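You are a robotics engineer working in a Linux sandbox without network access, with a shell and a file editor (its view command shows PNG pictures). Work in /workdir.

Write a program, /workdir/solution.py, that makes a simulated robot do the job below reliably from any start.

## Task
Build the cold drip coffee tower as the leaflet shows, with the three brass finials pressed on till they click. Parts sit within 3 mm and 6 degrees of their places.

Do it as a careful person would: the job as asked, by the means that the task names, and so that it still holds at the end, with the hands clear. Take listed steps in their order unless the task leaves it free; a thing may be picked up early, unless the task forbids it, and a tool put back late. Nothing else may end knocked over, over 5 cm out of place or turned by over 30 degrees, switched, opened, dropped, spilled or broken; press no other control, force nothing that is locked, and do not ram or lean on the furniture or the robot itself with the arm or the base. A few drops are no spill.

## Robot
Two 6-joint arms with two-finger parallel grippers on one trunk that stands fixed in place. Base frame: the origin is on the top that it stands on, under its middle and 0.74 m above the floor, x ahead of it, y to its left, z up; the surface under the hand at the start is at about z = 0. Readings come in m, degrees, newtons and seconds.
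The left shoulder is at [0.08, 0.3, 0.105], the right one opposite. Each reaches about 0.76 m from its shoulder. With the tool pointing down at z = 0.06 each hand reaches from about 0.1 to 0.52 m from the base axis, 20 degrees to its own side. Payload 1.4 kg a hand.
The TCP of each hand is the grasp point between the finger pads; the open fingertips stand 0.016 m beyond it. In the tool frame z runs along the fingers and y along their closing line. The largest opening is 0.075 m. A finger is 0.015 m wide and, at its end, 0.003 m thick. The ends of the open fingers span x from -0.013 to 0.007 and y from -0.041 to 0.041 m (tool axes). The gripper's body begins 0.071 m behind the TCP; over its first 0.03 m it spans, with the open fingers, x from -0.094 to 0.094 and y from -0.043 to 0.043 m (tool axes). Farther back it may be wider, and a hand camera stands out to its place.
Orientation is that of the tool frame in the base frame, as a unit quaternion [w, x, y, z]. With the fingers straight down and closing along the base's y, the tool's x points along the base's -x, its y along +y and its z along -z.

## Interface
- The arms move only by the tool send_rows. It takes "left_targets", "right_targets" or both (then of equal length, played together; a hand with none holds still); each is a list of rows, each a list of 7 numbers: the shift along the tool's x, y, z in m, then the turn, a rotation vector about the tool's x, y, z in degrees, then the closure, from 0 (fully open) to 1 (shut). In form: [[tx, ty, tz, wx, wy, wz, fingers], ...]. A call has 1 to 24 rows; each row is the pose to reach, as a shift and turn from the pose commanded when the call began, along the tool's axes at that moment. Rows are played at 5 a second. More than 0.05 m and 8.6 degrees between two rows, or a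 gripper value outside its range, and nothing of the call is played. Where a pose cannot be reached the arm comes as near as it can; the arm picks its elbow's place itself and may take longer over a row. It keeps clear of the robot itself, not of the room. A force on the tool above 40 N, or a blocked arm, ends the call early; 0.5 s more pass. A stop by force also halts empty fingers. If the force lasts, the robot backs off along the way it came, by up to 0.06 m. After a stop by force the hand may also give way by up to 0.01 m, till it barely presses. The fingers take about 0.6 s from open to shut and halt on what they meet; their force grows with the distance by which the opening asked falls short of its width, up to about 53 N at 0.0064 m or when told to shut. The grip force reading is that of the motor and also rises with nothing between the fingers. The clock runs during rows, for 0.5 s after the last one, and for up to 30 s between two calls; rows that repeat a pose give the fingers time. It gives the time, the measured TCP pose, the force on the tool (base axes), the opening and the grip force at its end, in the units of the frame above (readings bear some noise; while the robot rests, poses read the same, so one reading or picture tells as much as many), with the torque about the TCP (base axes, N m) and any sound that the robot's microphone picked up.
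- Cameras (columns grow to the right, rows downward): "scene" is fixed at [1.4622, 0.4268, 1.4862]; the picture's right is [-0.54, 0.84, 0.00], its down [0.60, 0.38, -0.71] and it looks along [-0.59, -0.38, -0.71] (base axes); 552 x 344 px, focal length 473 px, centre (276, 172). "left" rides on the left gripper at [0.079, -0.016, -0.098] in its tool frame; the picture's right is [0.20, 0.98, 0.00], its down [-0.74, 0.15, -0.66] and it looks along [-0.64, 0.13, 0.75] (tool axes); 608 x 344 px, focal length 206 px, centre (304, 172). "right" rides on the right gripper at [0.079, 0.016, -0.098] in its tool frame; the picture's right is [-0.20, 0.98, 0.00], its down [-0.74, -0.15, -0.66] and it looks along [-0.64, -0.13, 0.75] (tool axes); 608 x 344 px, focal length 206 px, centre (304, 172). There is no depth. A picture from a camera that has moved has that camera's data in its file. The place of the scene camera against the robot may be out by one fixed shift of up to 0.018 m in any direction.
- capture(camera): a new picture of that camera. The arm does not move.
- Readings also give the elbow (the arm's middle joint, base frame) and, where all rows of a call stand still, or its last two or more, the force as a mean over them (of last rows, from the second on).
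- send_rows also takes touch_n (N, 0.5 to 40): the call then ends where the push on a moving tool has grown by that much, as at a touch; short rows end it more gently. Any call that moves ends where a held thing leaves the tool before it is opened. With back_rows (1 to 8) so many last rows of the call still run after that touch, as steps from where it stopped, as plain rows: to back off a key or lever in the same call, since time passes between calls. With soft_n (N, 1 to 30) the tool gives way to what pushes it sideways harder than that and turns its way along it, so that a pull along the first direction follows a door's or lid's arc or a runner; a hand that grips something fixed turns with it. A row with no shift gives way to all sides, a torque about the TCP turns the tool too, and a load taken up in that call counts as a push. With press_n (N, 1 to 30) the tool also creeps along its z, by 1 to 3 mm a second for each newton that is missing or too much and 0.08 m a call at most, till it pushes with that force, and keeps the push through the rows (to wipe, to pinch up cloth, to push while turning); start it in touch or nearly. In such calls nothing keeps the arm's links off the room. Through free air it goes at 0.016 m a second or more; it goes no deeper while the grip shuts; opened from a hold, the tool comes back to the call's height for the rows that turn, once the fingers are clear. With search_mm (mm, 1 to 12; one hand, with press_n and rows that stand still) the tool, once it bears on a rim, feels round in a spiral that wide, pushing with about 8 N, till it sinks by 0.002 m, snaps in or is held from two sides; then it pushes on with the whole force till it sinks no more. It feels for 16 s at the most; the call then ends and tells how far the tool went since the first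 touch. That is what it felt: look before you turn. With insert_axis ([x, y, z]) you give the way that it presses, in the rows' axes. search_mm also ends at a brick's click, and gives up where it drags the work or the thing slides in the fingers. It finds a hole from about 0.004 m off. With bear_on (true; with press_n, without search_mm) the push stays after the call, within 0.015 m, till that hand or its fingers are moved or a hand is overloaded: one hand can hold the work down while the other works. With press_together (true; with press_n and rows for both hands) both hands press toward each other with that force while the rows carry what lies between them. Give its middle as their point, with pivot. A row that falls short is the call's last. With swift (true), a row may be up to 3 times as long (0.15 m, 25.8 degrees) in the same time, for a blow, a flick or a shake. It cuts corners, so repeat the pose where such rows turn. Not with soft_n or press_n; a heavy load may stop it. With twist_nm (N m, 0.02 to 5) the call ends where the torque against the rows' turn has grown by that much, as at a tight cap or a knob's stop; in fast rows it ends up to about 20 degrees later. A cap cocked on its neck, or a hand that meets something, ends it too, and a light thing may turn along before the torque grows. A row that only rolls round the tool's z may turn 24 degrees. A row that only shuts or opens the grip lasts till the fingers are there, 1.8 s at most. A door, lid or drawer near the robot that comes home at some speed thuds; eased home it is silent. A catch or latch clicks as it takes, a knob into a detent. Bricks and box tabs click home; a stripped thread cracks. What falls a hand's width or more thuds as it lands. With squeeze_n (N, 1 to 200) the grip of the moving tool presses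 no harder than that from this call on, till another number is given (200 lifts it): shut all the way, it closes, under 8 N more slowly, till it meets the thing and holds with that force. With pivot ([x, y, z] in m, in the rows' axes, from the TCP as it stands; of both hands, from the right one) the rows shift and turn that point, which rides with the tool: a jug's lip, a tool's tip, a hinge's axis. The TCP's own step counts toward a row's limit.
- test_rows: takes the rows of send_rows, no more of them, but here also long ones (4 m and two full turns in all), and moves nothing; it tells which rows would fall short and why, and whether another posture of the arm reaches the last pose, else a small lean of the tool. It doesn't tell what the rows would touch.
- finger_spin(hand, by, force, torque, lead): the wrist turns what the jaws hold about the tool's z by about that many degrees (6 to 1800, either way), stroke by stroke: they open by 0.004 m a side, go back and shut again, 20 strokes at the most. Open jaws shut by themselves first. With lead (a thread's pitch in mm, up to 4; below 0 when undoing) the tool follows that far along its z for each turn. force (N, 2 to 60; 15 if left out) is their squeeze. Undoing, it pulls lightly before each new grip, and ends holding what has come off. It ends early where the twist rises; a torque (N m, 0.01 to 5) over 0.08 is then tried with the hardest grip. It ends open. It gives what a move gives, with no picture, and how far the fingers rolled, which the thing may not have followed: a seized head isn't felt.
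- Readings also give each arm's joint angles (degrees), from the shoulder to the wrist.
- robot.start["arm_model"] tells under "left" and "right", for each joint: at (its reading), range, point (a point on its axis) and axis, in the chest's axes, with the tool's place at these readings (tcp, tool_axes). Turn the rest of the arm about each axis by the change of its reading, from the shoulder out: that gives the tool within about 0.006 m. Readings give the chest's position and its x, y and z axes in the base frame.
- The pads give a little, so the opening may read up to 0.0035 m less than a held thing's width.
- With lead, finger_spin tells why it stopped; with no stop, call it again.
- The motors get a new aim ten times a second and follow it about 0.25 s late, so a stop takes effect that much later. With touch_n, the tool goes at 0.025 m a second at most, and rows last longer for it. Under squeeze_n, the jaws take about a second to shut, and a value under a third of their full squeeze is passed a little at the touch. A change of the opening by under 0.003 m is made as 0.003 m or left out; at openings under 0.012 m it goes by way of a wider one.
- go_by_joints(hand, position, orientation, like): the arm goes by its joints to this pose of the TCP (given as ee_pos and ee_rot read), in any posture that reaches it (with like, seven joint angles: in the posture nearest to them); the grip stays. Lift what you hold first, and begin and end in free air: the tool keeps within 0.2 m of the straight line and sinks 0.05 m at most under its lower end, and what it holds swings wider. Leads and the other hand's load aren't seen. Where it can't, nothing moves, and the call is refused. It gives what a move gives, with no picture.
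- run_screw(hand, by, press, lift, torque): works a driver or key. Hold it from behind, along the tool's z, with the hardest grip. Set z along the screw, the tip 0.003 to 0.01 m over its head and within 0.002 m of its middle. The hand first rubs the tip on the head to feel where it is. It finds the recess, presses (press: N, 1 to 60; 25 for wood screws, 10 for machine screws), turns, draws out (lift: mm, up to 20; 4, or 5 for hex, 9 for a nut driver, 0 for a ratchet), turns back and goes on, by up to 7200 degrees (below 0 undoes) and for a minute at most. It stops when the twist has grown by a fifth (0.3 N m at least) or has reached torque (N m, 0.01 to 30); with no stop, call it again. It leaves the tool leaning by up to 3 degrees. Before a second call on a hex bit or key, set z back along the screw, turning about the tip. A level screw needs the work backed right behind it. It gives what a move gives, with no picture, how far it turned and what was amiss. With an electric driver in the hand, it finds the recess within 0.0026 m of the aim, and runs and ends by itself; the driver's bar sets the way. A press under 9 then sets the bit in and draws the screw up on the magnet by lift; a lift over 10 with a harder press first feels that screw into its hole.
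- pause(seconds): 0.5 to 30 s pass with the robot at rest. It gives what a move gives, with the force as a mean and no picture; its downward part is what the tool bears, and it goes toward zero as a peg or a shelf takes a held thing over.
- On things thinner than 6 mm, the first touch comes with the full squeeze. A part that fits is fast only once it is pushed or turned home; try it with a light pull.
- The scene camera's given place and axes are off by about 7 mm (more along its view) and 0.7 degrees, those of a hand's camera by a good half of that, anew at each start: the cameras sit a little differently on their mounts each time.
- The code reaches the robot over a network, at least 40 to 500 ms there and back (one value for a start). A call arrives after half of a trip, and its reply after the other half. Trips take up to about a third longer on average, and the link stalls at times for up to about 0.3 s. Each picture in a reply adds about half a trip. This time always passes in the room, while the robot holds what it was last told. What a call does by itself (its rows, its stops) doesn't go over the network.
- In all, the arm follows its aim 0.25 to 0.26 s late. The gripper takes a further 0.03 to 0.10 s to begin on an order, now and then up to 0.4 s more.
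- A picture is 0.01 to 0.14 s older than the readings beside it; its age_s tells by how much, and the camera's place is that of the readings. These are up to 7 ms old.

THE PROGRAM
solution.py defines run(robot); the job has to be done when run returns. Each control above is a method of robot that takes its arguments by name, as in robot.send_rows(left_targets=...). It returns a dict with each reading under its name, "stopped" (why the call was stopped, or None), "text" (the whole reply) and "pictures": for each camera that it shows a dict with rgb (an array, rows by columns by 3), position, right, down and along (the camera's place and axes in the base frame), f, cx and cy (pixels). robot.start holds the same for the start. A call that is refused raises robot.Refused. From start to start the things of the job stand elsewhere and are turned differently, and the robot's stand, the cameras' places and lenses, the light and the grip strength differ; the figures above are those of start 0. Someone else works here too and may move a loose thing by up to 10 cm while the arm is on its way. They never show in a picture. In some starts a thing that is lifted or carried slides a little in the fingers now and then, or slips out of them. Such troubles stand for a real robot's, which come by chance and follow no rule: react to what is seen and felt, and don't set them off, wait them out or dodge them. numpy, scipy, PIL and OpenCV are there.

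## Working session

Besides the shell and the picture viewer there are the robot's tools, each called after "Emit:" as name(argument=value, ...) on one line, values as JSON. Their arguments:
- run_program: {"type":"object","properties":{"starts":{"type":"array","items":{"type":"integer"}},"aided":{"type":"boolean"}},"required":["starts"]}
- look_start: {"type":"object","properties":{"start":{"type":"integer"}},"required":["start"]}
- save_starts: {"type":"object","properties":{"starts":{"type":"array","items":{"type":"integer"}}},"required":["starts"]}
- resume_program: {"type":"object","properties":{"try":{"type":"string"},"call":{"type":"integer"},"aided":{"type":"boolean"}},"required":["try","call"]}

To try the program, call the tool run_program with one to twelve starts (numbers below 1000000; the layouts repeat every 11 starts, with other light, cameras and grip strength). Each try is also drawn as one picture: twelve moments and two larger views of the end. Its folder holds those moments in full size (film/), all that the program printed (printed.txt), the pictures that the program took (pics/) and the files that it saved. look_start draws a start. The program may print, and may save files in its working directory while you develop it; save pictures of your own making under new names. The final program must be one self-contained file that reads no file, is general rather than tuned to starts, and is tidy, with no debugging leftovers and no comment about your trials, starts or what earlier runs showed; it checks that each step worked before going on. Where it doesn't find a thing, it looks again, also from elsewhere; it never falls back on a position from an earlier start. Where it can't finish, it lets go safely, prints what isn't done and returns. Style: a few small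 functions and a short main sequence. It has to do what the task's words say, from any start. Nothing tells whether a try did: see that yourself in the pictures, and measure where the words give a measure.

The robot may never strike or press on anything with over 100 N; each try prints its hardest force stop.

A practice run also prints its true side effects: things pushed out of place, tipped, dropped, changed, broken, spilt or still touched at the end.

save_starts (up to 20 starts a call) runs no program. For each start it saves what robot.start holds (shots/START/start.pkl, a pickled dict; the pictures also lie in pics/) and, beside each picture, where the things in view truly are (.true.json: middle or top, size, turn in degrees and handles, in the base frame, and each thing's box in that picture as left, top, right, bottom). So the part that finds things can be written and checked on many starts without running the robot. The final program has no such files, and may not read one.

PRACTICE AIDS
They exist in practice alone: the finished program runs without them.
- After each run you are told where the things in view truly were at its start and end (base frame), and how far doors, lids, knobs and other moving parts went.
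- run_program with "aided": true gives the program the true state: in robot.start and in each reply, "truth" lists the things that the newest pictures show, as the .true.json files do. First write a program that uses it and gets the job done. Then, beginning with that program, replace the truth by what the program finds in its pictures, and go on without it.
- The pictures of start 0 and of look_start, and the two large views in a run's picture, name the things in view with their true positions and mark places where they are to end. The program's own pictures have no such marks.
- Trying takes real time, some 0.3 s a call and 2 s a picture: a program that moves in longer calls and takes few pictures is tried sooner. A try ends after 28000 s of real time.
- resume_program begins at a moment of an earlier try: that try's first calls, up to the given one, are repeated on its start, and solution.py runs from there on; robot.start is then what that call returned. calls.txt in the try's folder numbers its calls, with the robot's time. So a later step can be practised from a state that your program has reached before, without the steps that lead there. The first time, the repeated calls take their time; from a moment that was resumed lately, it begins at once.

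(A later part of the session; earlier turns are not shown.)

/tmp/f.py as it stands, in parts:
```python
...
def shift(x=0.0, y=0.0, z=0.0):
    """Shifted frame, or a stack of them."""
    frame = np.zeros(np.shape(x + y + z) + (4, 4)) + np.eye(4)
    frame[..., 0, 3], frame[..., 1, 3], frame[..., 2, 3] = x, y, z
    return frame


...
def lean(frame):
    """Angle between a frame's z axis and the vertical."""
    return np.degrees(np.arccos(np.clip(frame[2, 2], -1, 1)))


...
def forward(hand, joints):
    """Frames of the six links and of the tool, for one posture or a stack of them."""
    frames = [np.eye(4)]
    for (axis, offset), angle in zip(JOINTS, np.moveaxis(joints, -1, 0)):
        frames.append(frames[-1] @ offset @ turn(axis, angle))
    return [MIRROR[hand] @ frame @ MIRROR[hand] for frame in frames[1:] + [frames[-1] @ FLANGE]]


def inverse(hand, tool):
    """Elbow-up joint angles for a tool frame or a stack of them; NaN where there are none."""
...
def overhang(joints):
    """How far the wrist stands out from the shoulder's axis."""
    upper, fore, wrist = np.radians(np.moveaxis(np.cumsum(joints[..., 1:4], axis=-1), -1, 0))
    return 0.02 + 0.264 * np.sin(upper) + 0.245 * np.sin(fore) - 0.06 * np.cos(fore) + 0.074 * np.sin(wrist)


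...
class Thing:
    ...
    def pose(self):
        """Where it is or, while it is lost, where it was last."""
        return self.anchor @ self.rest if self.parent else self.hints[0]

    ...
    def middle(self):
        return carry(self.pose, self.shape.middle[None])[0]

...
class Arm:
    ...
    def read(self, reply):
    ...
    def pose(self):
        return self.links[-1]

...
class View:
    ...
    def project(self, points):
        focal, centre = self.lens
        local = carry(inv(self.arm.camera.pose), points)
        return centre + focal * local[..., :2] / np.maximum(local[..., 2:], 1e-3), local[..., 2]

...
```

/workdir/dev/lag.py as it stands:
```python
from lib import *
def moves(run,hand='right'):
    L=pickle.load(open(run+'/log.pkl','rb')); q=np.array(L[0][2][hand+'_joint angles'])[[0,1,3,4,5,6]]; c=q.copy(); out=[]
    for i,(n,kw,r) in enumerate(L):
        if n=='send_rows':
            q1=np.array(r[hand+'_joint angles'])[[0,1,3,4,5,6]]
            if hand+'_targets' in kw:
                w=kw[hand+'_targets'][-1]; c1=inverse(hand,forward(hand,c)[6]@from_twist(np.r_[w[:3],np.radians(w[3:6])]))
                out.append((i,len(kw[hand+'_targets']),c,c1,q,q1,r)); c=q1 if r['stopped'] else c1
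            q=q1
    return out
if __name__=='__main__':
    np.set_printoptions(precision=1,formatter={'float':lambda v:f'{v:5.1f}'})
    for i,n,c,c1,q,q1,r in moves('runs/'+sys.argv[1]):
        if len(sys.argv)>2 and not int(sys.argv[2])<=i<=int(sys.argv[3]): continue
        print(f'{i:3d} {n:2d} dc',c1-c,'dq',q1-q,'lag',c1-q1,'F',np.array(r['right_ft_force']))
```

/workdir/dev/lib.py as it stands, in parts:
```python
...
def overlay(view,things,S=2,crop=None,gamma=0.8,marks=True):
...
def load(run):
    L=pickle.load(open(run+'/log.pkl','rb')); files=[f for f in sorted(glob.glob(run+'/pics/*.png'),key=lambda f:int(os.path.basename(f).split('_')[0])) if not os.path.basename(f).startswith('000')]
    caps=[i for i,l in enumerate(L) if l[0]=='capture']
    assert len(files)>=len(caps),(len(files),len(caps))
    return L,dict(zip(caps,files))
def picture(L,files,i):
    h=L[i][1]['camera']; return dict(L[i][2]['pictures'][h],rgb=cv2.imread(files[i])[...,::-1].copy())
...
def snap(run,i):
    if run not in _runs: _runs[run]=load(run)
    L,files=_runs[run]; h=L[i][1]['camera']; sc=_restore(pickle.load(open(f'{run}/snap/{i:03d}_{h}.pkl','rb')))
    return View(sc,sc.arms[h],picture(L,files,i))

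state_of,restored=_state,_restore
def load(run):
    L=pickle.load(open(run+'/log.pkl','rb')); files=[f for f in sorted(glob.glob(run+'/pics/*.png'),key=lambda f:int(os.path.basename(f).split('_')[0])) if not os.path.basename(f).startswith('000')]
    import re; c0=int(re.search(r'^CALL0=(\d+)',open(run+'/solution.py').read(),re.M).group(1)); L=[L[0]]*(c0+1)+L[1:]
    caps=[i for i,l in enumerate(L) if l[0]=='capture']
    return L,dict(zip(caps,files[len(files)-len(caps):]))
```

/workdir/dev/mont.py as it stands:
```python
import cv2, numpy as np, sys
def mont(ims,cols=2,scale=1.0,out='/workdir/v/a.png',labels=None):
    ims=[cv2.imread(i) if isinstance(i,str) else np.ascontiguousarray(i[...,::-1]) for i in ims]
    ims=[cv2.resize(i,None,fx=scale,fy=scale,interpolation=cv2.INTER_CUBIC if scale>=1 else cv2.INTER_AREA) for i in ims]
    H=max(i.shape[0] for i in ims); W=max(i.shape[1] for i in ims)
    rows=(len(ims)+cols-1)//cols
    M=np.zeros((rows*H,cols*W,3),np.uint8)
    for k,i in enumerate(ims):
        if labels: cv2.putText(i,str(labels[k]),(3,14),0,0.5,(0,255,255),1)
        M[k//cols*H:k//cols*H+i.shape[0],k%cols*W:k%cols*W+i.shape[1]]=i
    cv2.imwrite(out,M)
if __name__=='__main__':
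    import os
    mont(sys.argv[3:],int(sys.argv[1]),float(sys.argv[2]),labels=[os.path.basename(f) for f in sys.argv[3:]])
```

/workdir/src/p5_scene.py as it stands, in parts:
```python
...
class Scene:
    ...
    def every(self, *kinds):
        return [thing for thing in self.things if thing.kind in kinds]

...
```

```bash
cd /workdir && grep -v "near\|slide" runs/037_start78/say.txt | cut -c1-170 | head -70; python3 - <<'EOF'
import pickle,numpy as np
np.set_printoptions(precision=1,suppress=True,linewidth=200)
L=pickle.load(open('runs/037_start78/log.pkl','rb'))
for i in range(1,len(L)):
    n,kw,r=L[i]
    if r.get('stopped'):
        for j in range(i-2,i+1):
            n,kw,r=L[j]
            if 'right_targets' in kw: print(j+743,len(kw['right_targets']),np.array(kw['right_targets'][-1][:3])*1000,np.array(kw['right_targets'][-1][3:6]),np.array(r['right_joint angles']),np.array(r['right_ee_pos'])*1000,r['right_ft_force'],r['stopped'])
EOF
```

```text
[743 0s 539r] STEP needle
[745 1159s 542r] choose needle [85.      1.197   0.2259] [ 0.1195 -0.6888  0.0037] 2
[749 1167s 545r] pick [ nan 0.68] [-3.8 -7.9 33.7 -4.6  1.1 -8.9]
[752 1170s 547r] pick [nan 0.7] [  1.4   0.4  12.6  -0.8  10.7 -20.6]
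[754 1172s 547r] closed 0.0187 [ 0.  -0.7 -1.  -4.9 -0.1  0. ]
[757 1176s 550r] rise 29.5 1.1 [-0.4, 0.3, -1.1]
[759 1178s 551r] lifted 0.0187 0.67 [ 0.9 -0.4 -1.2 -0.5  9.6  1.8]
[759 1178s 551r] TARGET 158 0 [ 70.3 -18.1  37.8  84.  156.8  11.4] 0.03583405199216716
[765 1193s 561r] hover [ nan 0.66 0.8  0.95] [ -0.6  -5.3 129.2] 1.2 sd [0.6 3.7 1.3] lag [ 2.   0.4 -1.6  0.6  1.8  0.2]
[769 1205s 568r] w [ nan 0.64 0.87 0.83] [  1.3  -5.1 128.4] 2.9 sd [0.9 0.9 0.5] lag [ 2.   0.4 -1.5  0.5  1.9  0.2]
[772 1209s 570r] settled 9.1 3 [ 55.1 -25.1  51.4  65.9 143.5   6.2] 37
[777 1213s 573r] settled 2.7 3 [ 56.8 -27.3  56.2  60.7 144.5   4.1] 39
[782 1217s 578r] settled 9.0 3 [ 71.3 -33.3  68.4  47.2 161.2   2.1] 40
[787 1221s 586r] settled 3.3 3 [ 66.9 -35.   71.5  44.5 156.7  -5.1] 39
[792 1225s 594r] settled 2.6 3 [ 66.6 -34.4  68.7  46.8 156.   -2.3] 32
[797 1229s 602r] settled 3.8 3 [ 61.3 -35.4  71.3  44.7 150.5  -5.2] 35
[800 1232s 609r] settled 0.5 1 [ 60.9 -34.9  70.6  45.5 149.8  -4.3] 36
[805 1236s 618r] settled 1.3 3 [ 63.7 -36.3  71.8  44.  150.9  -5.2] 30
[810 1240s 625r] TARGET 158 1 [ 69.1 -30.8  65.1  52.8 160.1  -4.1] 0.04697895380383822
[813 1242s 627r] hover [ nan 0.67 0.89 0.43] [ -4.6  -0.8 134. ] 2.6 sd [2.2 1.9 1.4] lag [ 2.8 -0.9  1.4 -3.   3.1 -1.9]
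[816 1246s 632r] settled 3.2 3 [ 68.  -36.4  74.8  37.3 158.   -9.9] 40
[821 1250s 639r] settled 3.2 3 [ 65.3 -31.6  68.6  44.  159.4  -5.5] 54
[826 1254s 644r] settled 1.6 3 [ 67.7 -35.3  73.3  39.5 157.3  -8.9] 43
[831 1258s 652r] settled 1.6 3 [ 66.3 -34.7  72.5  39.9 158.5  -8.3] 45
[836 1262s 660r] settled 0.7 3 [ 66.7 -35.4  73.5  39.1 156.7  -9.7] 43
[841 1266s 669r] settled 1.8 3 [ 66.4 -34.9  72.9  38.9 157.6  -8.9] 45
[846 1269s 677r] settled 0.9 3 [ 66.2 -34.6  74.3  37.3 158.  -10.6] 53
[851 1273s 685r] settled 0.8 3 [ 67.6 -36.3  75.2  36.8 156.3 -11.2] 43
[856 1277s 692r] TARGET 140 1 [ 55.2 -32.3  64.8  54.2 139.9  -5.6] 0.03370510883054258
[857 1279s 694r] STOPPED stopped in row 5 (right hand): the arm was blocked; the commanded pose is now the measured one
[857 1279s 694r] TROUBLE needle stopped in row 5 (right hand): the arm was blocked; the commanded pose is now the measured one 
[860 1289s 702r] TARGET 158 0 [ 67.8 -31.9  67.8  47.8 158.4  -8.9] 0.049357382977567865
[865 1298s 709r] hover [ nan 0.56 0.63 0.04] [ -5.9   3.3 143.9] 0.3 sd [8.4 6.3 4.2] lag [-0.9  0.7 -2.4  6.6  0.   4.6]
[868 1302s 712r] w [ nan 0.54 0.7  0.27] [ -4.   11.1 144. ] 4.7 sd [7.5 6.3 4.2] lag [-1.   0.7 -2.4  6.6  0.   4.6]
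[869 1305s 714r] STOPPED stopped in row 4 (right hand): the arm was blocked; the commanded pose is now the measured one
[869 1305s 714r] TROUBLE needle stopped in row 4 (right hand): the arm was blocked; the commanded pose is now the measured one 
[872 1313s 718r] TARGET 158 0 [ 65.6 -27.2  58.4  59.9 156.4  -1.2] 0.048937343102105985
[877 1320s 725r] hover [ nan 0.61 0.73 0.93] [ -2.   -8.5 136.3] 3.3 sd [1.8 6.5 1.6] lag [-0.   0.3 -1.6  3.1  0.2  2.2]
[880 1325s 729r] w [ nan 0.64 1.   0.5 ] [  3.6 -10.8 136.7] 3.1 sd [1.9 1.9 0.9] lag [-0.   0.3 -1.6  3.1  0.1  2.2]
[883 1329s 731r] settled 3.2 3 [ 59.5 -35.9  76.   34.1 147.6 -11.7] 48
[888 1333s 735r] settled 3.9 3 [ 58.9 -36.8  77.6  30.8 145.1 -13.5] 47
[893 1336s 739r] settled 2.5 3 [ 58.3 -36.   75.4  33.6 144.2 -12.6] 45
[898 1340s 743r] settled 4.2 3 [ 56.7 -36.2  75.   36.6 142.8 -10.9] 42
[903 1344s 747r] settled 6.1 3 [ 59.6 -37.3  76.2  31.4 145.4 -15.5] 37
[908 1348s 753r] settled 7.2 3 [ 53.  -39.3  79.4  28.1 137.7 -16.4] 33
[913 1352s 758r] settled 4.4 3 [ 55.5 -38.1  77.3  31.2 139.6 -14.6] 35
[918 1355s 762r] settled 2.7 3 [ 53.1 -37.8  76.9  33.8 136.3 -12.5] 37
[921 1358s 765r] TARGET 158 1 [ 66.5 -33.8  76.1  33.4 158.  -16.9] 0.06546351094905882
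[924 1360s 768r] hover [ nan 0.58 0.78 0.85] [ -2.4   9.2 143.6] 2.2 sd [2.  2.  1.2] lag [ 0.7  0.2 -1.1  3.2  1.5  2.3]
[927 1364s 773r] settled 8.4 3 [ 66.1 -37.4  80.   23.9 157.5 -20.5] 49
[932 1368s 780r] settled 4.6 3 [ 64.  -35.5  79.6  24.5 155.8 -18.1] 63
[937 1372s 786r] settled 4.2 3 [ 66.8 -37.4  80.1  24.6 156.4 -20.3] 50
[942 1376s 792r] settled 5.2 3 [ 64.7 -36.2  77.6  24.4 156.5 -19. ] 49
[947 1379s 797r] settled 3.1 3 [ 66.9 -37.1  79.8  22.  157.5 -22.6] 50
[952 1383s 801r] settled 3.3 3 [ 65.4 -36.4  79.5  21.7 156.6 -21.7] 54
[957 1386s 805r] settled 3.1 3 [ 65.6 -35.7  79.5  22.4 156.1 -21. ] 60
[962 1390s 809r] settled 3.9 3 [ 67.3 -36.8  79.3  23.4 156.8 -21.8] 51
[966 1393s 812r] TARGET 140 1 [ 56.7 -33.1  69.9  45.9 141.8  -9.8] 0.048016874013365116
[967 1396s 813r] STOPPED stopped in row 5 (right hand): the arm was blocked; the commanded pose is now the measured one
[967 1396s 813r] TROUBLE needle stopped in row 5 (right hand): the arm was blocked; the commanded pose is now the measured one 
[968 1397s 849r] free place 46 2.779896029304807
[977 1442s 868r] laid 0.6642857142857141 [ 0.2142 -0.417   0.0024] 86.04873227726397
855 2 [-10.4  -8.8  -1.8] [ 0.7 -1.7  3.7] [ 66.7 -32.1   0.   67.4  39.  157.7 -13.1] [ 247.2 -264.   556.5] [-0.6, 0.2, -0.1] None
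856 1 [3.  6.8 1.1] [-0.6  0.6  0.4] [ 66.3 -31.3   0.   66.3  39.1 156.5 -10.8] [ 248.3 -258.5  560.5] [2.1, -0.9, 0.4] None
857 5 [-5.2 -2.6  1.7] [-5.3 -1.5 -1.5] [ 54.1 -31.    0.   62.4  52.9 140.2  -4.6] [ 248.5 -261.4  545.7] [-0.5, -0.5, 1.9] stopped in row 5 (right hand): the arm was blocked; the commanded pose is now the measured one
869 4 [25.5 -7.6 -3.1] [0.9 4.3 1.1] [ 62.7 -30.7   0.   62.9  55.1 155.4   2.1] [ 244.8 -270.4  534.7] [-2.5, 1.6, 1.8] stopped in row 4 (right hand): the arm was blocked; the commanded pose is now the measured one
965 3 [-14.3   2.6   6.8] [ 1.9  0.5 -0.5] [ 65.4 -31.8   0.   71.3  28.4 156.2 -19.3] [ 255.3 -252.8  566.1] [0.8, 0.4, -1.9] None
966 1 [-1.2 -3.4 -1.3] [-0.3 -0.5 -0.4] [ 65.7 -32.7   0.   72.2  26.9 156.4 -21.6] [ 253.6 -257.6  567.3] [0.2, -0.4, -3.6] None
967 5 [-10.3   4.3   2.3] [-6.5 -2.5 -0. ] [ 57.7 -32.3   0.   68.2  38.9 142.9 -13.4] [ 255.  -251.4  564.2] [-1.5, 0.7, 1.6] stopped in row 5 (right hand): the arm was blocked; the commanded pose is now the measured one
```

```bash
cd /workdir && cat > /tmp/q.py <<'EOF'
exec(open('/workdir/dev/lib.py').read())
np.set_printoptions(precision=1,suppress=True,linewidth=200)
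for run in ('runs/037_start78',):
  for f in sorted(glob.glob(run+'/snap/*_right.pkl'))[::2]:
    sc=restored(pickle.load(open(f,'rb'))); a=sc.arms['right']; real=inverse('right',a.pose)
    nd=sc.every('needle')[0]
    print(f[-13:-10],a.joints,round(overhang(a.joints)*1000),'true',a.true_joints,round(overhang(a.true_joints)*1000),'real',real,round(overhang(real)*1000),'stand',(sc.belief.mean[a.stand]*1000).round(0),'tilt',round(180-lean(a.pose),1),'nd',(sc.belief.mean[nd.slot]*1000).round(0))
EOF
python3 /tmp/q.py
```

```text
749 [-86.7 -21.6 152.3 -42.8  90.9  -3.1] 222 true [-86.  -21.9 153.6 -36.1  91.3  -2. ] 218 real [-75.6 -17.2 153.1 -39.1 101.3  -0.5] 229 stand [35. -1.  0. 17.  7.  5.] tilt 83.4 nd [-4. -0. -0. 28. 26.  0.]
759 [-89.1 -23.9 150.  -38.5  87.7  -2.1] 220 true [-88.4 -24.2 151.3 -31.7  88.2  -0.6] 217 real [-77.7 -20.1 151.2 -34.7  98.4   0.9] 227 stand [36. -1.  0. 17.  5.  5.] tilt 83.6 nd [-0. -0. -0.  0.  0.  0.]
768 [ 67.5 -17.5  38.5  76.7 154.5   9.8] 46 true [ 68.3 -18.4  39.4  83.7 154.7  11.2] 40 real [ 27.  -23.5  53.5  66.4 113.6   1.4] 59 stand [35. -1. -0. 17.  5.  5.] tilt 84.2 nd [  3.   1.  -6. -11.   4.  -3.]
778 [ 56.8 -27.3  56.2  60.7 144.5   4.1] 39 true [ 57.7 -27.9  57.7  68.5 144.5   5.6] 39 real [ 23.1 -28.8  64.8  58.5 109.8   1.3] 62 stand [34. -1. -1. 15.  2.  5.] tilt 85.7 nd [ 1. -0. -2. -8. 21.  1.]
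788 [ 66.9 -35.   71.5  44.5 156.7  -5.1] 39 true [ 67.8 -35.7  73.1  51.8 156.8  -3.6] 41 real [ 30.1 -35.3  76.7  47.6 118.8  -2.4] 59 stand [33. -0. -1. 15.  3.  5.] tilt 90.8 nd [  1.   0.  -2. -47. 117.  -3.]
798 [ 61.3 -35.4  71.3  44.7 150.5  -5.2] 35 true [ 62.3 -36.   73.   51.9 150.6  -3.3] 38 real [ 26.  -35.3  76.8  47.4 114.   -1.9] 59 stand [33.  0. -1. 16.  3.  5.] tilt 91.0 nd [  1.   0.  -3. -28. 121.  -1.]
806 [ 63.7 -36.3  71.8  44.  150.9  -5.2] 30 true [ 64.7 -37.   73.5  51.2 151.2  -3.2] 33 real [ 23.6 -36.2  77.2  47.3 109.8  -0.9] 54 stand [32.  0. -1. 16.  4.  6.] tilt 91.6 nd [  1.   0.  -2. -18. 127.  -0.]
817 [ 68.  -36.4  74.8  37.3 158.   -9.9] 40 true [ 69.  -37.1  76.5  44.3 158.3  -8. ] 44 real [ 32.8 -35.9  78.4  44.3 122.   -3. ] 61 stand [32.  1. -1. 16.  4.  6.] tilt 92.7 nd [  2.  -0.  -3. -11. 148.  31.]
827 [ 67.7 -35.3  73.3  39.5 157.3  -8.9] 43 true [ 68.5 -36.   75.1  46.7 157.7  -7.2] 46 real [ 33.6 -35.2  77.7  45.2 122.6  -3.6] 63 stand [33.  0. -2. 16.  4.  6.] tilt 92.0 nd [  3.   0.  -5. -17. 130.  26.]
837 [ 66.7 -35.4  73.5  39.1 156.7  -9.7] 43 true [ 67.6 -36.2  75.3  46.2 157.2  -7.5] 45 real [ 32.5 -35.3  77.8  44.9 121.8  -3.5] 62 stand [32.  0. -2. 17.  4.  6.] tilt 92.2 nd [  4.   0.  -6. -18. 142.  28.]
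847 [ 66.2 -34.6  74.3  37.3 158.  -10.6] 53 true [ 67.1 -35.5  76.1  44.4 158.6  -8.3] 55 real [ 36.6 -34.6  78.4  43.5 127.8  -4.4] 70 stand [32.  0. -2. 17.  4.  6.] tilt 92.1 nd [  4.   0.  -6. -13. 148.  29.]
864 [ 67.8 -31.8  68.3  34.1 157.9 -15.4] 48 true [ 68.7 -32.5  70.2  41.2 158.4 -13.6] 53 real [ 36.6 -31.1  70.6  44.9 126.3  -5.5] 67 stand [32.  0. -2. 17.  5.  6.] tilt 94.4 nd [  4.   0.  -6. -17. 150.  29.]
876 [ 64.7 -26.8  58.1  49.8 155.7  -5.1] 50 true [ 65.6 -27.5  60.   56.9 156.2  -3.3] 53 real [ 34.5 -27.9  64.5  52.6 124.8  -2.1] 69 stand [32.  0. -2. 17.  5.  6.] tilt 90.6 nd [  3.   0.  -5. -21.  98.  16.]
884 [ 59.5 -35.9  76.   34.1 147.6 -11.7] 48 true [ 60.4 -37.   77.7  41.8 148.2  -9.5] 49 real [ 27.9 -36.9  80.6  41.5 115.7  -4.1] 61 stand [27. -3. -3. 21.  4.  5.] tilt 94.3 nd [  3.   0.  -5.  22. 159.  30.]
894 [ 58.3 -36.   75.4  33.6 144.2 -12.6] 45 true [ 59.1 -37.1  77.8  41.7 145.5  -9.6] 48 real [ 24.8 -37.2  80.7  41.4 111.1  -3.9] 59 stand [26. -5. -2. 23.  4.  5.] tilt 94.7 nd [  4.   1.  -6.  37. 178.  30.]
904 [ 59.6 -37.3  76.2  31.4 145.4 -15.5] 37 true [ 60.5 -38.3  78.8  39.8 146.6 -11.9] 43 real [ 22.4 -38.2  81.1  41.  108.6  -4.3] 53 stand [25. -4. -2. 24.  5.  5.] tilt 95.8 nd [  4.   0.  -6.  39. 173.  29.]
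914 [ 55.5 -38.1  77.3  31.2 139.6 -14.6] 35 true [ 56.3 -39.1  80.1  39.2 141.  -10.9] 42 real [ 18.9 -39.1  83.   39.3 103.9  -3.5] 54 stand [24. -5. -2. 25.  5.  5.] tilt 96.6 nd [  4.   1.  -6.  69. 197.  29.]
923 [ 65.  -33.1  74.3  22.  155.  -23.4] 58 true [ 65.9 -34.   77.2  30.3 156.5 -19.2] 67 real [ 38.2 -33.8  76.8  38.2 129.3  -8.1] 69 stand [24. -5. -1. 25.  5.  5.] tilt 96.8 nd [  4.   1.  -6.  72. 195.  28.]
933 [ 64.  -35.5  79.6  24.5 155.8 -18.1] 63 true [ 64.9 -36.5  82.7  33.1 157.1 -13.7] 71 real [ 38.9 -36.4  83.6  37.1 131.2  -6.3] 76 stand [25. -4. -1. 25.  6.  5.] tilt 94.3 nd [  4.   1.  -7.  75. 181.  35.]
943 [ 64.7 -36.2  77.6  24.4 156.5 -19. ] 49 true [ 65.6 -37.2  80.7  32.7 157.9 -14.7] 58 real [ 34.  -36.7  80.8  39.3 126.5  -4.5] 63 stand [24. -4. -1. 25.  6.  5.] tilt 95.3 nd [  4.   1.  -7.  79. 182.  35.]
953 [ 65.4 -36.4  79.5  21.7 156.6 -21.7] 54 true [ 66.2 -37.5  82.8  29.9 158.2 -17.5] 63 real [ 37.  -37.3  82.8  37.2 129.3  -6.8] 66 stand [24. -4. -2. 25.  7.  5.] tilt 95.6 nd [  4.   1.  -6.  79. 183.  35.]
963 [ 67.3 -36.8  79.3  23.4 156.8 -21.8] 51 true [ 68.1 -37.9  82.8  31.5 158.4 -17.8] 60 real [ 37.6 -37.9  83.   38.3 128.   -7.7] 63 stand [23. -4. -2. 26.  7.  5.] tilt 95.1 nd [  4.   0.  -5.  81. 182.  35.]
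977 [-72.8  -7.3 122.8  43.8  92.8  33.9] 260 true [-71.9  -7.5 126.5  51.6  94.   38.2] 241 real [-66.4  -1.7 125.1  48.8  94.1  43.5] 260 stand [22. -4. -2. 26.  8.  5.] tilt 8.8 nd [ 0.  0. -0.  0.  0.  0.]
```

```bash
cd /workdir && cat > /tmp/q.py <<'EOF'
exec(open('/workdir/dev/lib.py').read())
np.set_printoptions(precision=1,suppress=True,linewidth=200)
for run,lo,hi in (('runs/037_start78',749,857),('runs/036_start78',765,850)):
  for f in sorted(glob.glob(run+'/snap/*_right.pkl')):
    n=int(f[-13:-10])
    if not lo<=n<=hi: continue
    sc=restored(pickle.load(open(f,'rb'))); a=sc.arms['right']
    out=[]
    for s in (0.02,0.04):
        S=shift(s,0,0); m=inverse('right',S@forward('right',a.joints)[6]); c=inverse('right',S@forward('right',a.command)[6]); out+=[m.round(0),c-m]
    d=forward('right',a.command)[6][:3,3]-forward('right',a.joints)[6][:3,3]
    print(n,'lag',a.command-a.joints,'|',out[2],out[3],'mm',d*1000)
EOF
python3 /tmp/q.py; grep -n "sag\|def " dev/lag.py | head
```

```text
749 lag [-0.3  0.  -0.1 -0.1  0.   0.2] | [-77. -20. 151. -44. 101.  -3.] [-0.3 -0.  -0.1 -0.   0.   0.1] mm [-1.6 -0.5  1.3]
752 lag [-0.2  0.2 -0.  -0.2 -0.1  0.4] | [-79. -15. 154. -52.  98.  -4.] [-0.2  0.2  0.  -0.2 -0.1  0.4] mm [-0.5 -0.5 -0.5]
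759 lag [-0.  -0.2 -0.4 -0.9 -0.   0.4] | [-79. -23. 149. -39.  98.  -3.] [-0.  -0.2 -0.3 -1.  -0.   0.1] mm [ 0.1 -1.   8. ]
764 lag [ 2.   0.4 -1.6  0.6  1.8  0.2] | [ 36. -18.  45.  67. 124.   5.] [-0.3  0.2 -1.2  0.4 -0.5  0.4] mm [-2.3 -1.1  3.3]
768 lag [ 2.   0.4 -1.5  0.5  1.9  0.2] | [ 36. -18.  45.  67. 123.   5.] [-0.1  0.2 -1.1  0.4 -0.3  0.4] mm [-2.1 -1.   3.3]
773 lag [ 0.8 -0.  -0.7  0.3  0.3  0.3] | [ 26. -23.  54.  60. 115.   5.] [-0.9 -0.  -0.6  0.4 -1.4  0.5] mm [-2.  -0.3  1.7]
778 lag [ 1.3 -0.4  0.2 -0.7  1.1  0.1] | [ 28. -24.  58.  56. 116.   4.] [-0.4 -0.3 -0.  -0.3 -0.5  0.6] mm [-1.6 -0.6  2.1]
783 lag [ 1.9 -0.2  0.8 -0.5  2.1 -2.6] | [ 36. -29.  67.  50. 126.   8.] [ 1.8 -0.2  0.6 -0.   2.  -2.5] mm [-1.  -0.7 -2.7]
788 lag [ 2.5 -0.   0.4  0.9  2.3 -0.5] | [ 33. -31.  70.  47. 123.   1.] [ 2.1 -0.3  0.6  0.5  1.9 -1.2] mm [-1.5  1.8 -4.8]
793 lag [ 2.8 -0.1  1.2  0.5  1.9 -1.2] | [ 29. -30.  67.  49. 119.   4.] [ 3.6 -0.5  1.5 -0.1  2.6 -2.3] mm [-0.6  5.6 -6.8]
798 lag [ 1.6  0.1 -0.1  0.4  1.4  0. ] | [ 28. -31.  70.  46. 118.   1.] [ 1.   0.  -0.1  0.5  0.8 -0.1] mm [-0.8  1.7 -1.6]
801 lag [ 1.8  0.1  0.1 -0.3  1.4 -0.8] | [ 29. -31.  70.  46. 118.   1.] [ 1.3  0.1 -0.1  0.1  0.9 -0.6] mm [-0.6  2.3 -0.2]
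806 lag [ 3.8 -0.2  1.6 -1.   3.7 -2.2] | [ 27. -32.  70.  46. 114.   2.] [ 4.5 -0.3  1.3 -0.3  4.4 -2.3] mm [-0.2  4.4 -5.8]
812 lag [ 2.8 -0.9  1.4 -3.   3.1 -1.9] | [ 35. -25.  60.  51. 127.   1.] [ 0.7 -0.4  0.1 -0.3  1.1  0.2] mm [-2.5 -1.8  1.5]
817 lag [ 1.4  0.7  1.5  2.5  0.7 -1.7] | [ 34. -31.  71.  44. 125.  -0.] [ 6.  -0.2  2.8 -0.7  5.  -5.3] mm [  2.5  10.6 -13.7]
822 lag [ 1.  -0.2  0.2 -0.6  0.9  0.9] | [ 38. -27.  66.  47. 132.   0.] [ 0.2 -0.1 -0.2  0.1  0.1  1.5] mm [-1.2  0.7  0.8]
827 lag [ 1.3  0.2  0.2  0.7  1.2 -0.9] | [ 35. -31.  70.  44. 125.  -1.] [ 1.7 -0.   0.4  0.3  1.6 -1.5] mm [-0.4  1.6 -3.4]
832 lag [ 1.2  0.2  0.3 -0.1  1.1 -0.9] | [ 35. -30.  69.  45. 128.  -0.] [ 1.8  0.1  0.3 -0.1  1.7 -1.2] mm [ 0.1  2.6 -2.1]
837 lag [ 2.2  0.3  0.1  0.2  1.7 -0.7] | [ 35. -31.  71.  44. 125.  -1.] [ 2.5  0.2  0.1  0.3  2.  -1.1] mm [-0.7  4.3 -2.6]
842 lag [ 1.7 -0.4  0.9 -0.9  1.4 -1.4] | [ 35. -30.  70.  44. 127.  -0.] [ 1.1 -0.4  0.7 -0.1  0.8 -0.9] mm [-1.2  1.1 -2.1]
847 lag [ 1.4 -0.4  0.7 -0.8  1.3 -1.4] | [ 38. -30.  71.  42. 130.  -3.] [ 0.6 -0.3  0.3  0.1  0.5 -0.8] mm [-1.5 -0.6 -1.2]
852 lag [ 1.8 -0.2  1.1 -0.1  1.3 -1.6] | [ 35. -32.  72.  43. 124.  -2.] [ 2.2 -0.4  1.2 -0.2  1.7 -2. ] mm [-0.5  3.2 -5.1]
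765 lag [ 1.3  0.8 -1.8  0.4  1.   0.1] | [ 43. -17.  44.  68. 135.   7.] [ 0.7  0.4 -1.1  0.2  0.4  0.3] mm [-0.9  1.3  2.9]
770 lag [ 1.4  0.1 -1.9  1.7  1.2 -0.3] | [ 36. -17.  49.  66. 127.  11.] [-1.1 -0.4 -1.   1.  -1.3 -0.7] mm [-4.9 -5.5  2.4]
774 lag [ 1.4  0.1 -1.2  0.8  1.3 -0.3] | [ 35. -17.  48.  67. 126.  11.] [-0.4 -0.2 -0.6  0.4 -0.4 -0.5] mm [-3.1 -3.   2.3]
779 lag [ 1.   0.3 -1.  -1.1  1.5  0.3] | [ 46. -20.  55.  63. 140.  10.] [ 0.5  0.3 -1.1 -0.6  0.9  0.9] mm [-0.5  0.1  6. ]
783 lag [ 0.9  0.4 -1.1 -0.2  1.3  0.4] | [ 46. -20.  55.  63. 140.  10.] [ 0.4  0.2 -0.8 -0.3  0.8  0.5] mm [-0.7 -0.4  4.1]
788 lag [ 1.8  0.2 -0.4  0.2  2.2  0.1] | [ 35. -16.  45.  71. 126.  11.] [ 1.2 -0.1  0.2 -0.4  1.6 -0.3] mm [-0.8  0.   1.7]
792 lag [ 1.6  0.5 -1.1  0.7  1.8  0.2] | [ 36. -16.  46.  71. 126.  11.] [ 1.   0.1 -0.4 -0.   1.2 -0.2] mm [-1.   0.1  1.8]
795 lag [ 1.6  0.1  0.1 -0.2  1.4 -0.3] | [ 38. -27.  64.  58. 132.  11.] [ 1.5 -0.   0.2 -0.4  1.2 -0.5] mm [-0.5  2.2  0.7]
798 lag [ 0.6  1.3  1.3  5.5 -0.4  0.3] | [ 36. -33.  75.  50. 129.  15.] [ 5.4  0.1  3.   0.9  4.7 -4.4] mm [  1.7   9.  -20.6]
809 lag [ 0.8  0.7 -2.   1.   0.7  0.5] | [ 39. -20.  53.  66. 132.  11.] [-0.2  0.4 -1.4  0.6 -0.4  0.4] mm [-1.4 -0.7  3.5]
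813 lag [ 0.8  0.7 -1.9  1.   0.7  0.5] | [ 39. -20.  53.  66. 131.  11.] [-0.1  0.4 -1.3  0.6 -0.3  0.3] mm [-1.3 -0.4  3.2]
818 lag [ 0.6  0.1 -0.1 -1.7  1.1 -0.9] | [ 42. -20.  53.  66. 135.  13.] [ 0.8  0.4 -0.6 -0.9  1.1 -0. ] mm [0.8 1.2 4.8]
822 lag [ 0.7  0.8 -1.8  0.9  1.   0.8] | [ 42. -20.  53.  65. 135.  12.] [ 0.3  0.5 -1.2  0.3  0.5  0.6] mm [-0.6 -0.2  3.2]
827 lag [ 1.8  1.3 -3.4  3.2  2.1  2.4] | [ 43. -19.  52.  66. 135.  13.] [ 0.2  0.1 -1.2  0.8  0.5  1. ] mm [-2.9 -2.8  3. ]
831 lag [ 1.2  1.1 -2.2  0.6  1.3  0.5] | [ 42. -20.  52.  67. 135.  13.] [ 0.9  0.7 -1.4  0.1  1.   0.5] mm [-0.4  1.5  4.6]
834 lag [ 0.6 -0.1 -0.3 -0.2  1.  -0.5] | [ 43. -24.  61.  62. 136.  13.] [-0.3 -0.2 -0.2 -0.3  0.  -0.5] mm [-0.8 -2.4  2.5]
837 lag [ 0.8  0.  -0.2  0.7  1.4  0.2] | [ 41. -31.  76.  55. 134.  13.] [ 0.3 -0.2  0.2 -0.2  0.9 -0.5] mm [-0.8 -2.2  0.6]
840 lag [ 0.3 -0.1 -0.4 -1.3  1.3 -1.4] | [ 43. -38.  88.  50. 136.  13.] [-0.3  0.  -0.5 -0.8  0.5 -0.7] mm [ 0.2 -3.   6. ]
843 lag [ 0.8  0.5 -1.   2.1  1.5  1.6] | [ 41. -42.  98.  44. 134.  12.] [ 0.2  0.  -0.4  0.5  1.   0.2] mm [-1.2 -2.8  1.2]
847 lag [ 1.3  0.7 -1.1  2.1  1.2  1.8] | [ 41. -36.  85.  50. 134.  12.] [ 0.8  0.2 -0.5  0.6  0.9  0.4] mm [-1.3  0.5  0.5]
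2:def moves(run,hand='right'):
```

```bash
cd /workdir && cat > /tmp/q.py <<'EOF'
exec(open('/workdir/dev/lib.py').read())
run='runs/037_start78'; ims=[]; labs=[]
fs=sorted(glob.glob(run+'/snap/*_left.pkl')); print([f[-12:-9] for f in fs])
for n in (769,774,784,789,794,807,818,823):
    v=snap(run,n); sc=v.scene; nd=sc.every('needle')[0]; lid=sc.every('lid')[0]
    uv=v.project(nd.middle[None])[0][0]
    ims.append(overlay(v,[nd,lid,sc.arms['right'].fingers],S=2,crop=(uv[0]-80,0,uv[0]+80,200))); labs.append(n)
mont(ims,4,labels=labs)
EOF
python3 /tmp/q.py; grep -n "near\|slide" runs/037_start78/say.txt | cut -c1-150 | head -22
```

```text
['765', '769', '774', '779', '784', '789', '794', '799', '802', '807', '813', '818', '823', '828', '833', '838', '843', '848', '853', '865', '868', '877', '880', '885', '890', '895', '900', '905', '910', '915', '920', '924', '929', '934', '939', '944', '949', '954', '959', '964']
12:[774 1209s 572r] near [ nan 0.68 0.89 0.6 ] [  2.4  -2.4 115.7] 1.5 sd [1.4 1.4 0.7] lag [ 0.8 -0.  -0.7  0.3  0.3  0.3]
14:[779 1213s 575r] slide? [0.58 0.53 0.45 0.59 0.44 0.56 0.05 0.15] 4.8
15:[779 1213s 575r] near [ nan 0.51 0.96 0.82] [  1.3  -6.3 114.4] 5.3 sd [1.3 1.2 0.5] lag [ 1.3 -0.4  0.2 -0.7  1.1  0.1]
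17:[784 1217s 580r] near [ nan 0.47 0.85 0.44] [-18.   -3.1 119.9] 5.3 sd [1.8 1.4 1. ] lag [ 1.9 -0.2  0.8 -0.5  2.1 -2.6]
19:[789 1221s 589r] near [ nan 0.48 0.83 0.5 ] [  0.8  -0.4 114.4] 1.1 sd [1.6 1.5 1.1] lag [ 2.5 -0.   0.4  0.9  2.3 -0.5]
21:[794 1225s 596r] near [ nan 0.5  0.91 0.47] [ -4.5  -3.6 118.7] 1.9 sd [1.7 1.6 1.2] lag [ 2.8 -0.1  1.2  0.5  1.9 -1.2]
23:[799 1229s 604r] near [ nan 0.5  0.87 0.57] [  1.2   0.8 115.5] 0.1 sd [1.5 1.5 0.9] lag [ 1.6  0.1 -0.1  0.4  1.4  0. ]
25:[802 1232s 611r] near [ nan 0.51 0.89 0.49] [ -1.4   2.  115.7] 0.6 sd [1.5 1.4 0.8] lag [ 1.8  0.1  0.1 -0.3  1.4 -0.8]
27:[807 1236s 620r] near [ nan 0.55 0.85 0.51] [ -6.9  -2.  116.3] 1.3 sd [1.6 1.5 0.9] lag [ 3.8 -0.2  1.6 -1.   3.7 -2.2]
31:[818 1246s 634r] slide? [0.53 0.59 0.55 0.59 0.29 0.54 0.12 0.12] -1.9
32:[818 1246s 634r] near [ nan 0.65 0.52 0.57] [ -0.4   1.6 114.6] 2.1 sd [1.8 1.7 0.8] lag [ 1.4  0.7  1.5  2.5  0.7 -1.7]
34:[823 1250s 641r] near [ nan 0.55 0.83 0.62] [  2.6   2.2 118.3] 1.0 sd [1.9 1.9 1.1] lag [ 1.  -0.2  0.2 -0.6  0.9  0.9]
36:[828 1254s 646r] near [ nan 0.62 0.87 0.55] [ -3.8  -1.3 116.3] 0.9 sd [1.9 1.7 1.1] lag [ 1.3  0.2  0.2  0.7  1.2 -0.9]
38:[833 1258s 654r] near [ nan 0.54 0.85 0.5 ] [  1.4  -1.7 117.1] 1.4 sd [1.9 1.8 1.2] lag [ 1.2  0.2  0.3 -0.1  1.1 -0.9]
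40:[838 1262s 663r] near [ nan 0.51 0.9  0.52] [ -0.8  -1.  116.2] 0.3 sd [1.8 1.7 1.2] lag [ 2.2  0.3  0.1  0.2  1.7 -0.7]
42:[843 1266s 671r] near [ nan 0.58 0.92 0.53] [ -1.3  -1.4 118.1] 1.7 sd [1.6 1.6 0.8] lag [ 1.7 -0.4  0.9 -0.9  1.4 -1.4]
44:[848 1269s 679r] near [ nan 0.51 0.88 0.57] [  0.4   2.7 116.1] 0.5 sd [1.7 1.7 1. ] lag [ 1.4 -0.4  0.7 -0.8  1.3 -1.4]
46:[853 1273s 687r] near [ nan 0.67 0.92 0.57] [ -3.5  -1.2 115.4] 0.3 sd [1.7 1.5 1. ] lag [ 1.8 -0.2  1.1 -0.1  1.3 -1.6]
51:[865 1298s 708r] slide? [0.37 0.34 0.28 0.37 0.32 0.35 0.15 0.17] 3.8
53:[868 1302s 712r] slide? [0.43 0.44 0.42 0.38 0.21 0.43 0.1  0.15] -4.7
61:[885 1329s 733r] slide? [0.65 0.6  0.62 0.66 0.13 0.58 0.09 0.14] 1.1
62:[885 1329s 733r] near [ nan 0.64 1.   0.82] [  2.9  -0.1 114.1] 0.7 sd [1.8 1.8 1.2] lag [-0.3 -0.1 -0.8  2.9 -0.1  2.4]
```

View /workdir/v/a.png

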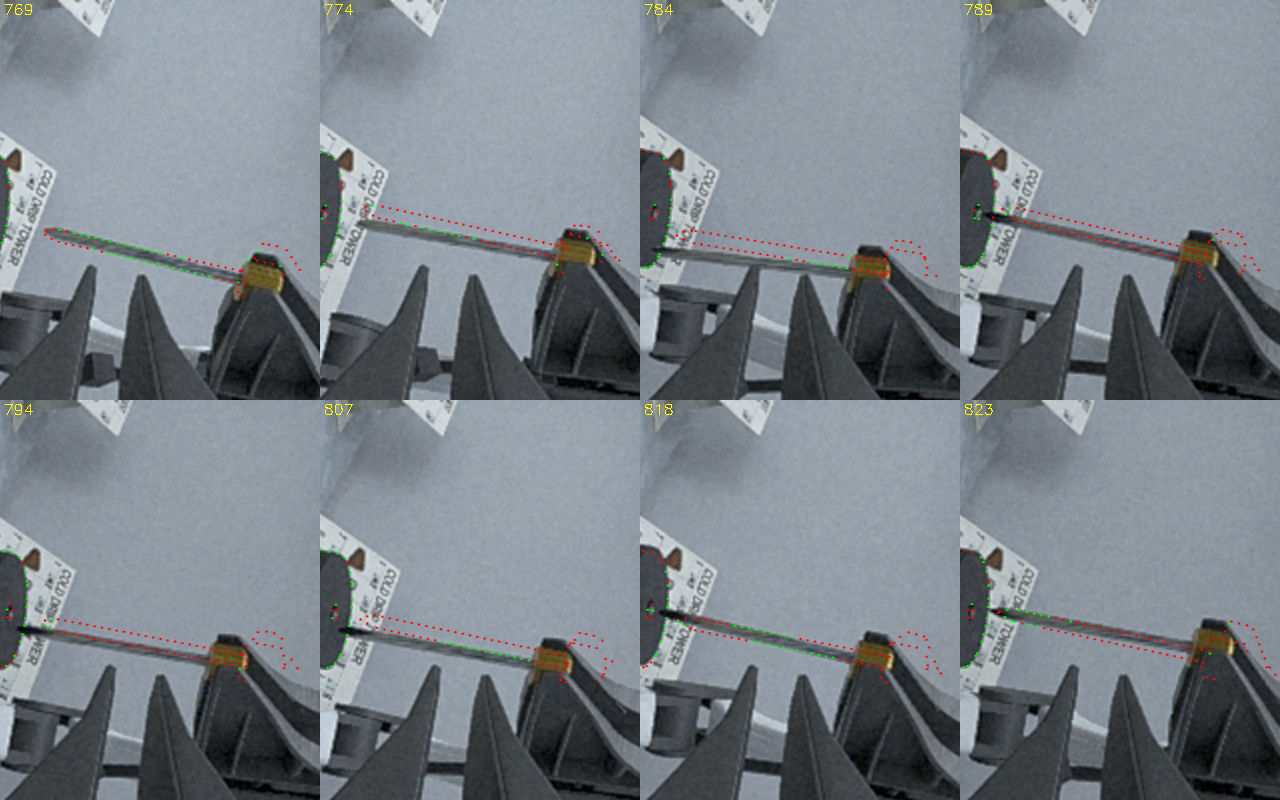

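```bash
cd /workdir && cat > /tmp/q.py <<'EOF'
exec(open('/workdir/dev/lib.py').read())
np.set_printoptions(precision=1,suppress=True,linewidth=200)
run='runs/037_start78'
v0=snap(run,774); s0=v0.scene; a0=s0.arms['right']; nd0=s0.every('needle')[0]
knob=(inv(a0.pose)@nd0.pose@[0,0,0.112,1])
err=a0.true_joints-a0.joints; B=a0.base
print('err',err,'B',B[:3,3]*1000)
rows=[]
for n in (769,774,779,784,789,794,799,802,807,813,818,823,828,833,838,843,848,853):
    v=snap(run,n); a=v.scene.arms['right']; rgb=v.picture['rgb'].astype(float)
    m=(rgb[...,0]>1.5*rgb[...,2]+10)&(rgb[...,1]>1.3*rgb[...,2]+10)
    u0=v0.project((a.pose@knob)[None,:3])[0][0]
    yy,xx=np.nonzero(m); k=np.hypot(xx-u0[0],yy-u0[1])<22; c=np.array([xx[k].mean(),yy[k].mean()])
    def H1(j): return B@forward('right',j+err)[6]
    def H2(j): return forward('right',inverse('right',B@forward('right',j)[6])+err)[6]
    def H0(j): return forward('right',j)[6]@inv(forward('right',a0.joints)[6])@a0.pose if 0 else a0.pose@inv(forward('right',a0.joints)[6])@forward('right',j)[6]
    r=[]
    for H in (H1,H2,H0):
        for j in (a.joints,a.command):
            T=H(j)@inv(H(a0.joints))@a0.pose if 0 else H(j)@inv(H(a0.joints))@a0.pose
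            T=H(j)@(inv(H(a0.joints))@a0.pose)
            r+=list(c-v0.project((T@knob)[None,:3])[0][0])
    rows.append(r); print(n,a.joints,k.sum(),c,np.array(r))
R=np.array(rows); print(R.std(0)); print('mm/px',norm(v0.arm.camera.pose[:3,3]-(a0.pose@knob)[:3])/206*1000)
EOF
python3 /tmp/q.py
```

```text
err [ 0.8 -0.8  1.1  7.3  0.3  1.1] B [37.8 -1.3 -2.2]
769 [ 67.5 -17.5  38.5  76.7 154.5   9.8] 214 [377.  138.7] [ 1.5 -2.4 -1.6 -3.5  4.3 -3.   2.1 -4.1  7.5 -4.1  4.8 -5.4]
774 [ 55.1 -25.1  51.4  65.9 143.5   6.2] 181 [367.2 126. ] [-1.9 -1.8 -2.9 -3.1 -1.9 -1.8 -2.5 -3.2 -1.9 -1.8 -3.  -3.3]
779 [ 56.8 -27.3  56.2  60.7 144.5   4.1] 193 [365.8 127.5] [-4.8 -3.1 -6.6 -4.1 -4.8 -2.5 -6.1 -3.5 -4.1 -2.9 -5.7 -4.1]
784 [ 71.3 -33.3  68.4  47.2 161.2   2.1] 146 [350.9 133.5] [-17.5  -2.1 -15.5  -1.5 -13.    0.4 -10.9   0.7 -11.1  -1.5  -8.3  -0.9]
789 [ 66.9 -35.   71.5  44.5 156.7  -5.1] 167 [352.3 126.5] [-13.8  -1.8  -9.4  -2.9 -10.8   0.   -6.1  -1.3  -9.2  -1.   -3.8  -2.2]
794 [ 66.6 -34.4  68.7  46.8 156.   -2.3] 126 [352.6 127.9] [-17.2  -0.7 -11.2  -3.6 -13.4   1.   -7.5  -2.2 -13.5  -0.2  -6.2  -3.1]
799 [ 61.3 -35.4  71.3  44.7 150.5  -5.2] 167 [352.5 123. ] [-15.7  -2.  -14.3  -3.4 -14.   -0.3 -12.3  -1.8 -13.6  -1.2 -11.6  -2.7]
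802 [ 60.9 -34.9  70.6  45.5 149.8  -4.3] 158 [352.9 123.5] [-15.5  -2.7 -15.6  -4.8 -14.1  -1.  -13.9  -3.  -13.4  -1.9 -12.8  -3.9]
807 [ 63.7 -36.3  71.8  44.  150.9  -5.2] 163 [350.9 130. ] [-17.1   0.4 -12.8  -1.8 -14.6   2.2  -9.7  -0.  -14.9   1.2  -8.7  -0.8]
813 [ 65.4 -29.3  61.9  48.6 156.8  -4.6] 53 [367.5 127.8] [-19.3  -2.8 -20.9  -3.6 -17.   -0.8 -17.4  -1.2 -14.2  -2.1 -14.9  -2.7]
818 [ 68.  -36.4  74.8  37.3 158.   -9.9] 132 [355.1 127.5] [-16.8  -1.9  -4.4  -5.  -13.5   0.8  -2.8  -3.3 -11.4  -0.4   2.7  -3.5]
823 [ 65.3 -31.6  68.6  44.  159.4  -5.5] 170 [361.2 120.9] [-15.2  -4.6 -15.7  -6.2 -13.6  -2.4 -13.7  -3.8  -8.8  -3.5  -9.1  -5.1]
828 [ 67.7 -35.3  73.3  39.5 157.3  -8.9] 132 [354.2 127.8] [-17.7  -3.5 -14.6  -4.1 -15.   -0.9 -12.   -1.9 -12.1  -2.1  -8.4  -2.8]
833 [ 66.3 -34.7  72.5  39.9 158.5  -8.3] 110 [355.7 122.3] [-17.8  -3.3 -16.3  -4.8 -15.2  -0.9 -13.8  -2.4 -12.3  -2.1 -10.1  -3.5]
838 [ 66.7 -35.4  73.5  39.1 156.7  -9.7] 126 [355.2 125.7] [-17.5  -3.6 -15.2  -6.7 -15.   -1.1 -12.7  -4.4 -12.2  -2.2  -8.9  -5.3]
843 [ 66.4 -34.9  72.9  38.9 157.6  -8.9] 98 [356. 124.] [-18.9  -4.  -16.9  -5.2 -16.3  -1.4 -14.1  -2.6 -13.4  -2.6 -10.8  -3.7]
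848 [ 66.2 -34.6  74.3  37.3 158.  -10.6] 130 [356.6 122.8] [-17.   -5.7 -15.8  -6.1 -15.5  -3.1 -13.9  -3.5 -10.6  -4.   -9.   -4.3]
853 [ 67.6 -36.3  75.2  36.8 156.3 -11.2] 139 [354.4 128.6] [-18.1  -3.7 -13.3  -5.4 -15.5  -1.  -10.8  -2.9 -12.6  -2.   -7.   -3.6]
[5.9 1.4 5.2 1.4 5.5 1.4 4.9 1.3 5.4 1.3 4.8 1.2]
mm/px 1.0992619906430843
```

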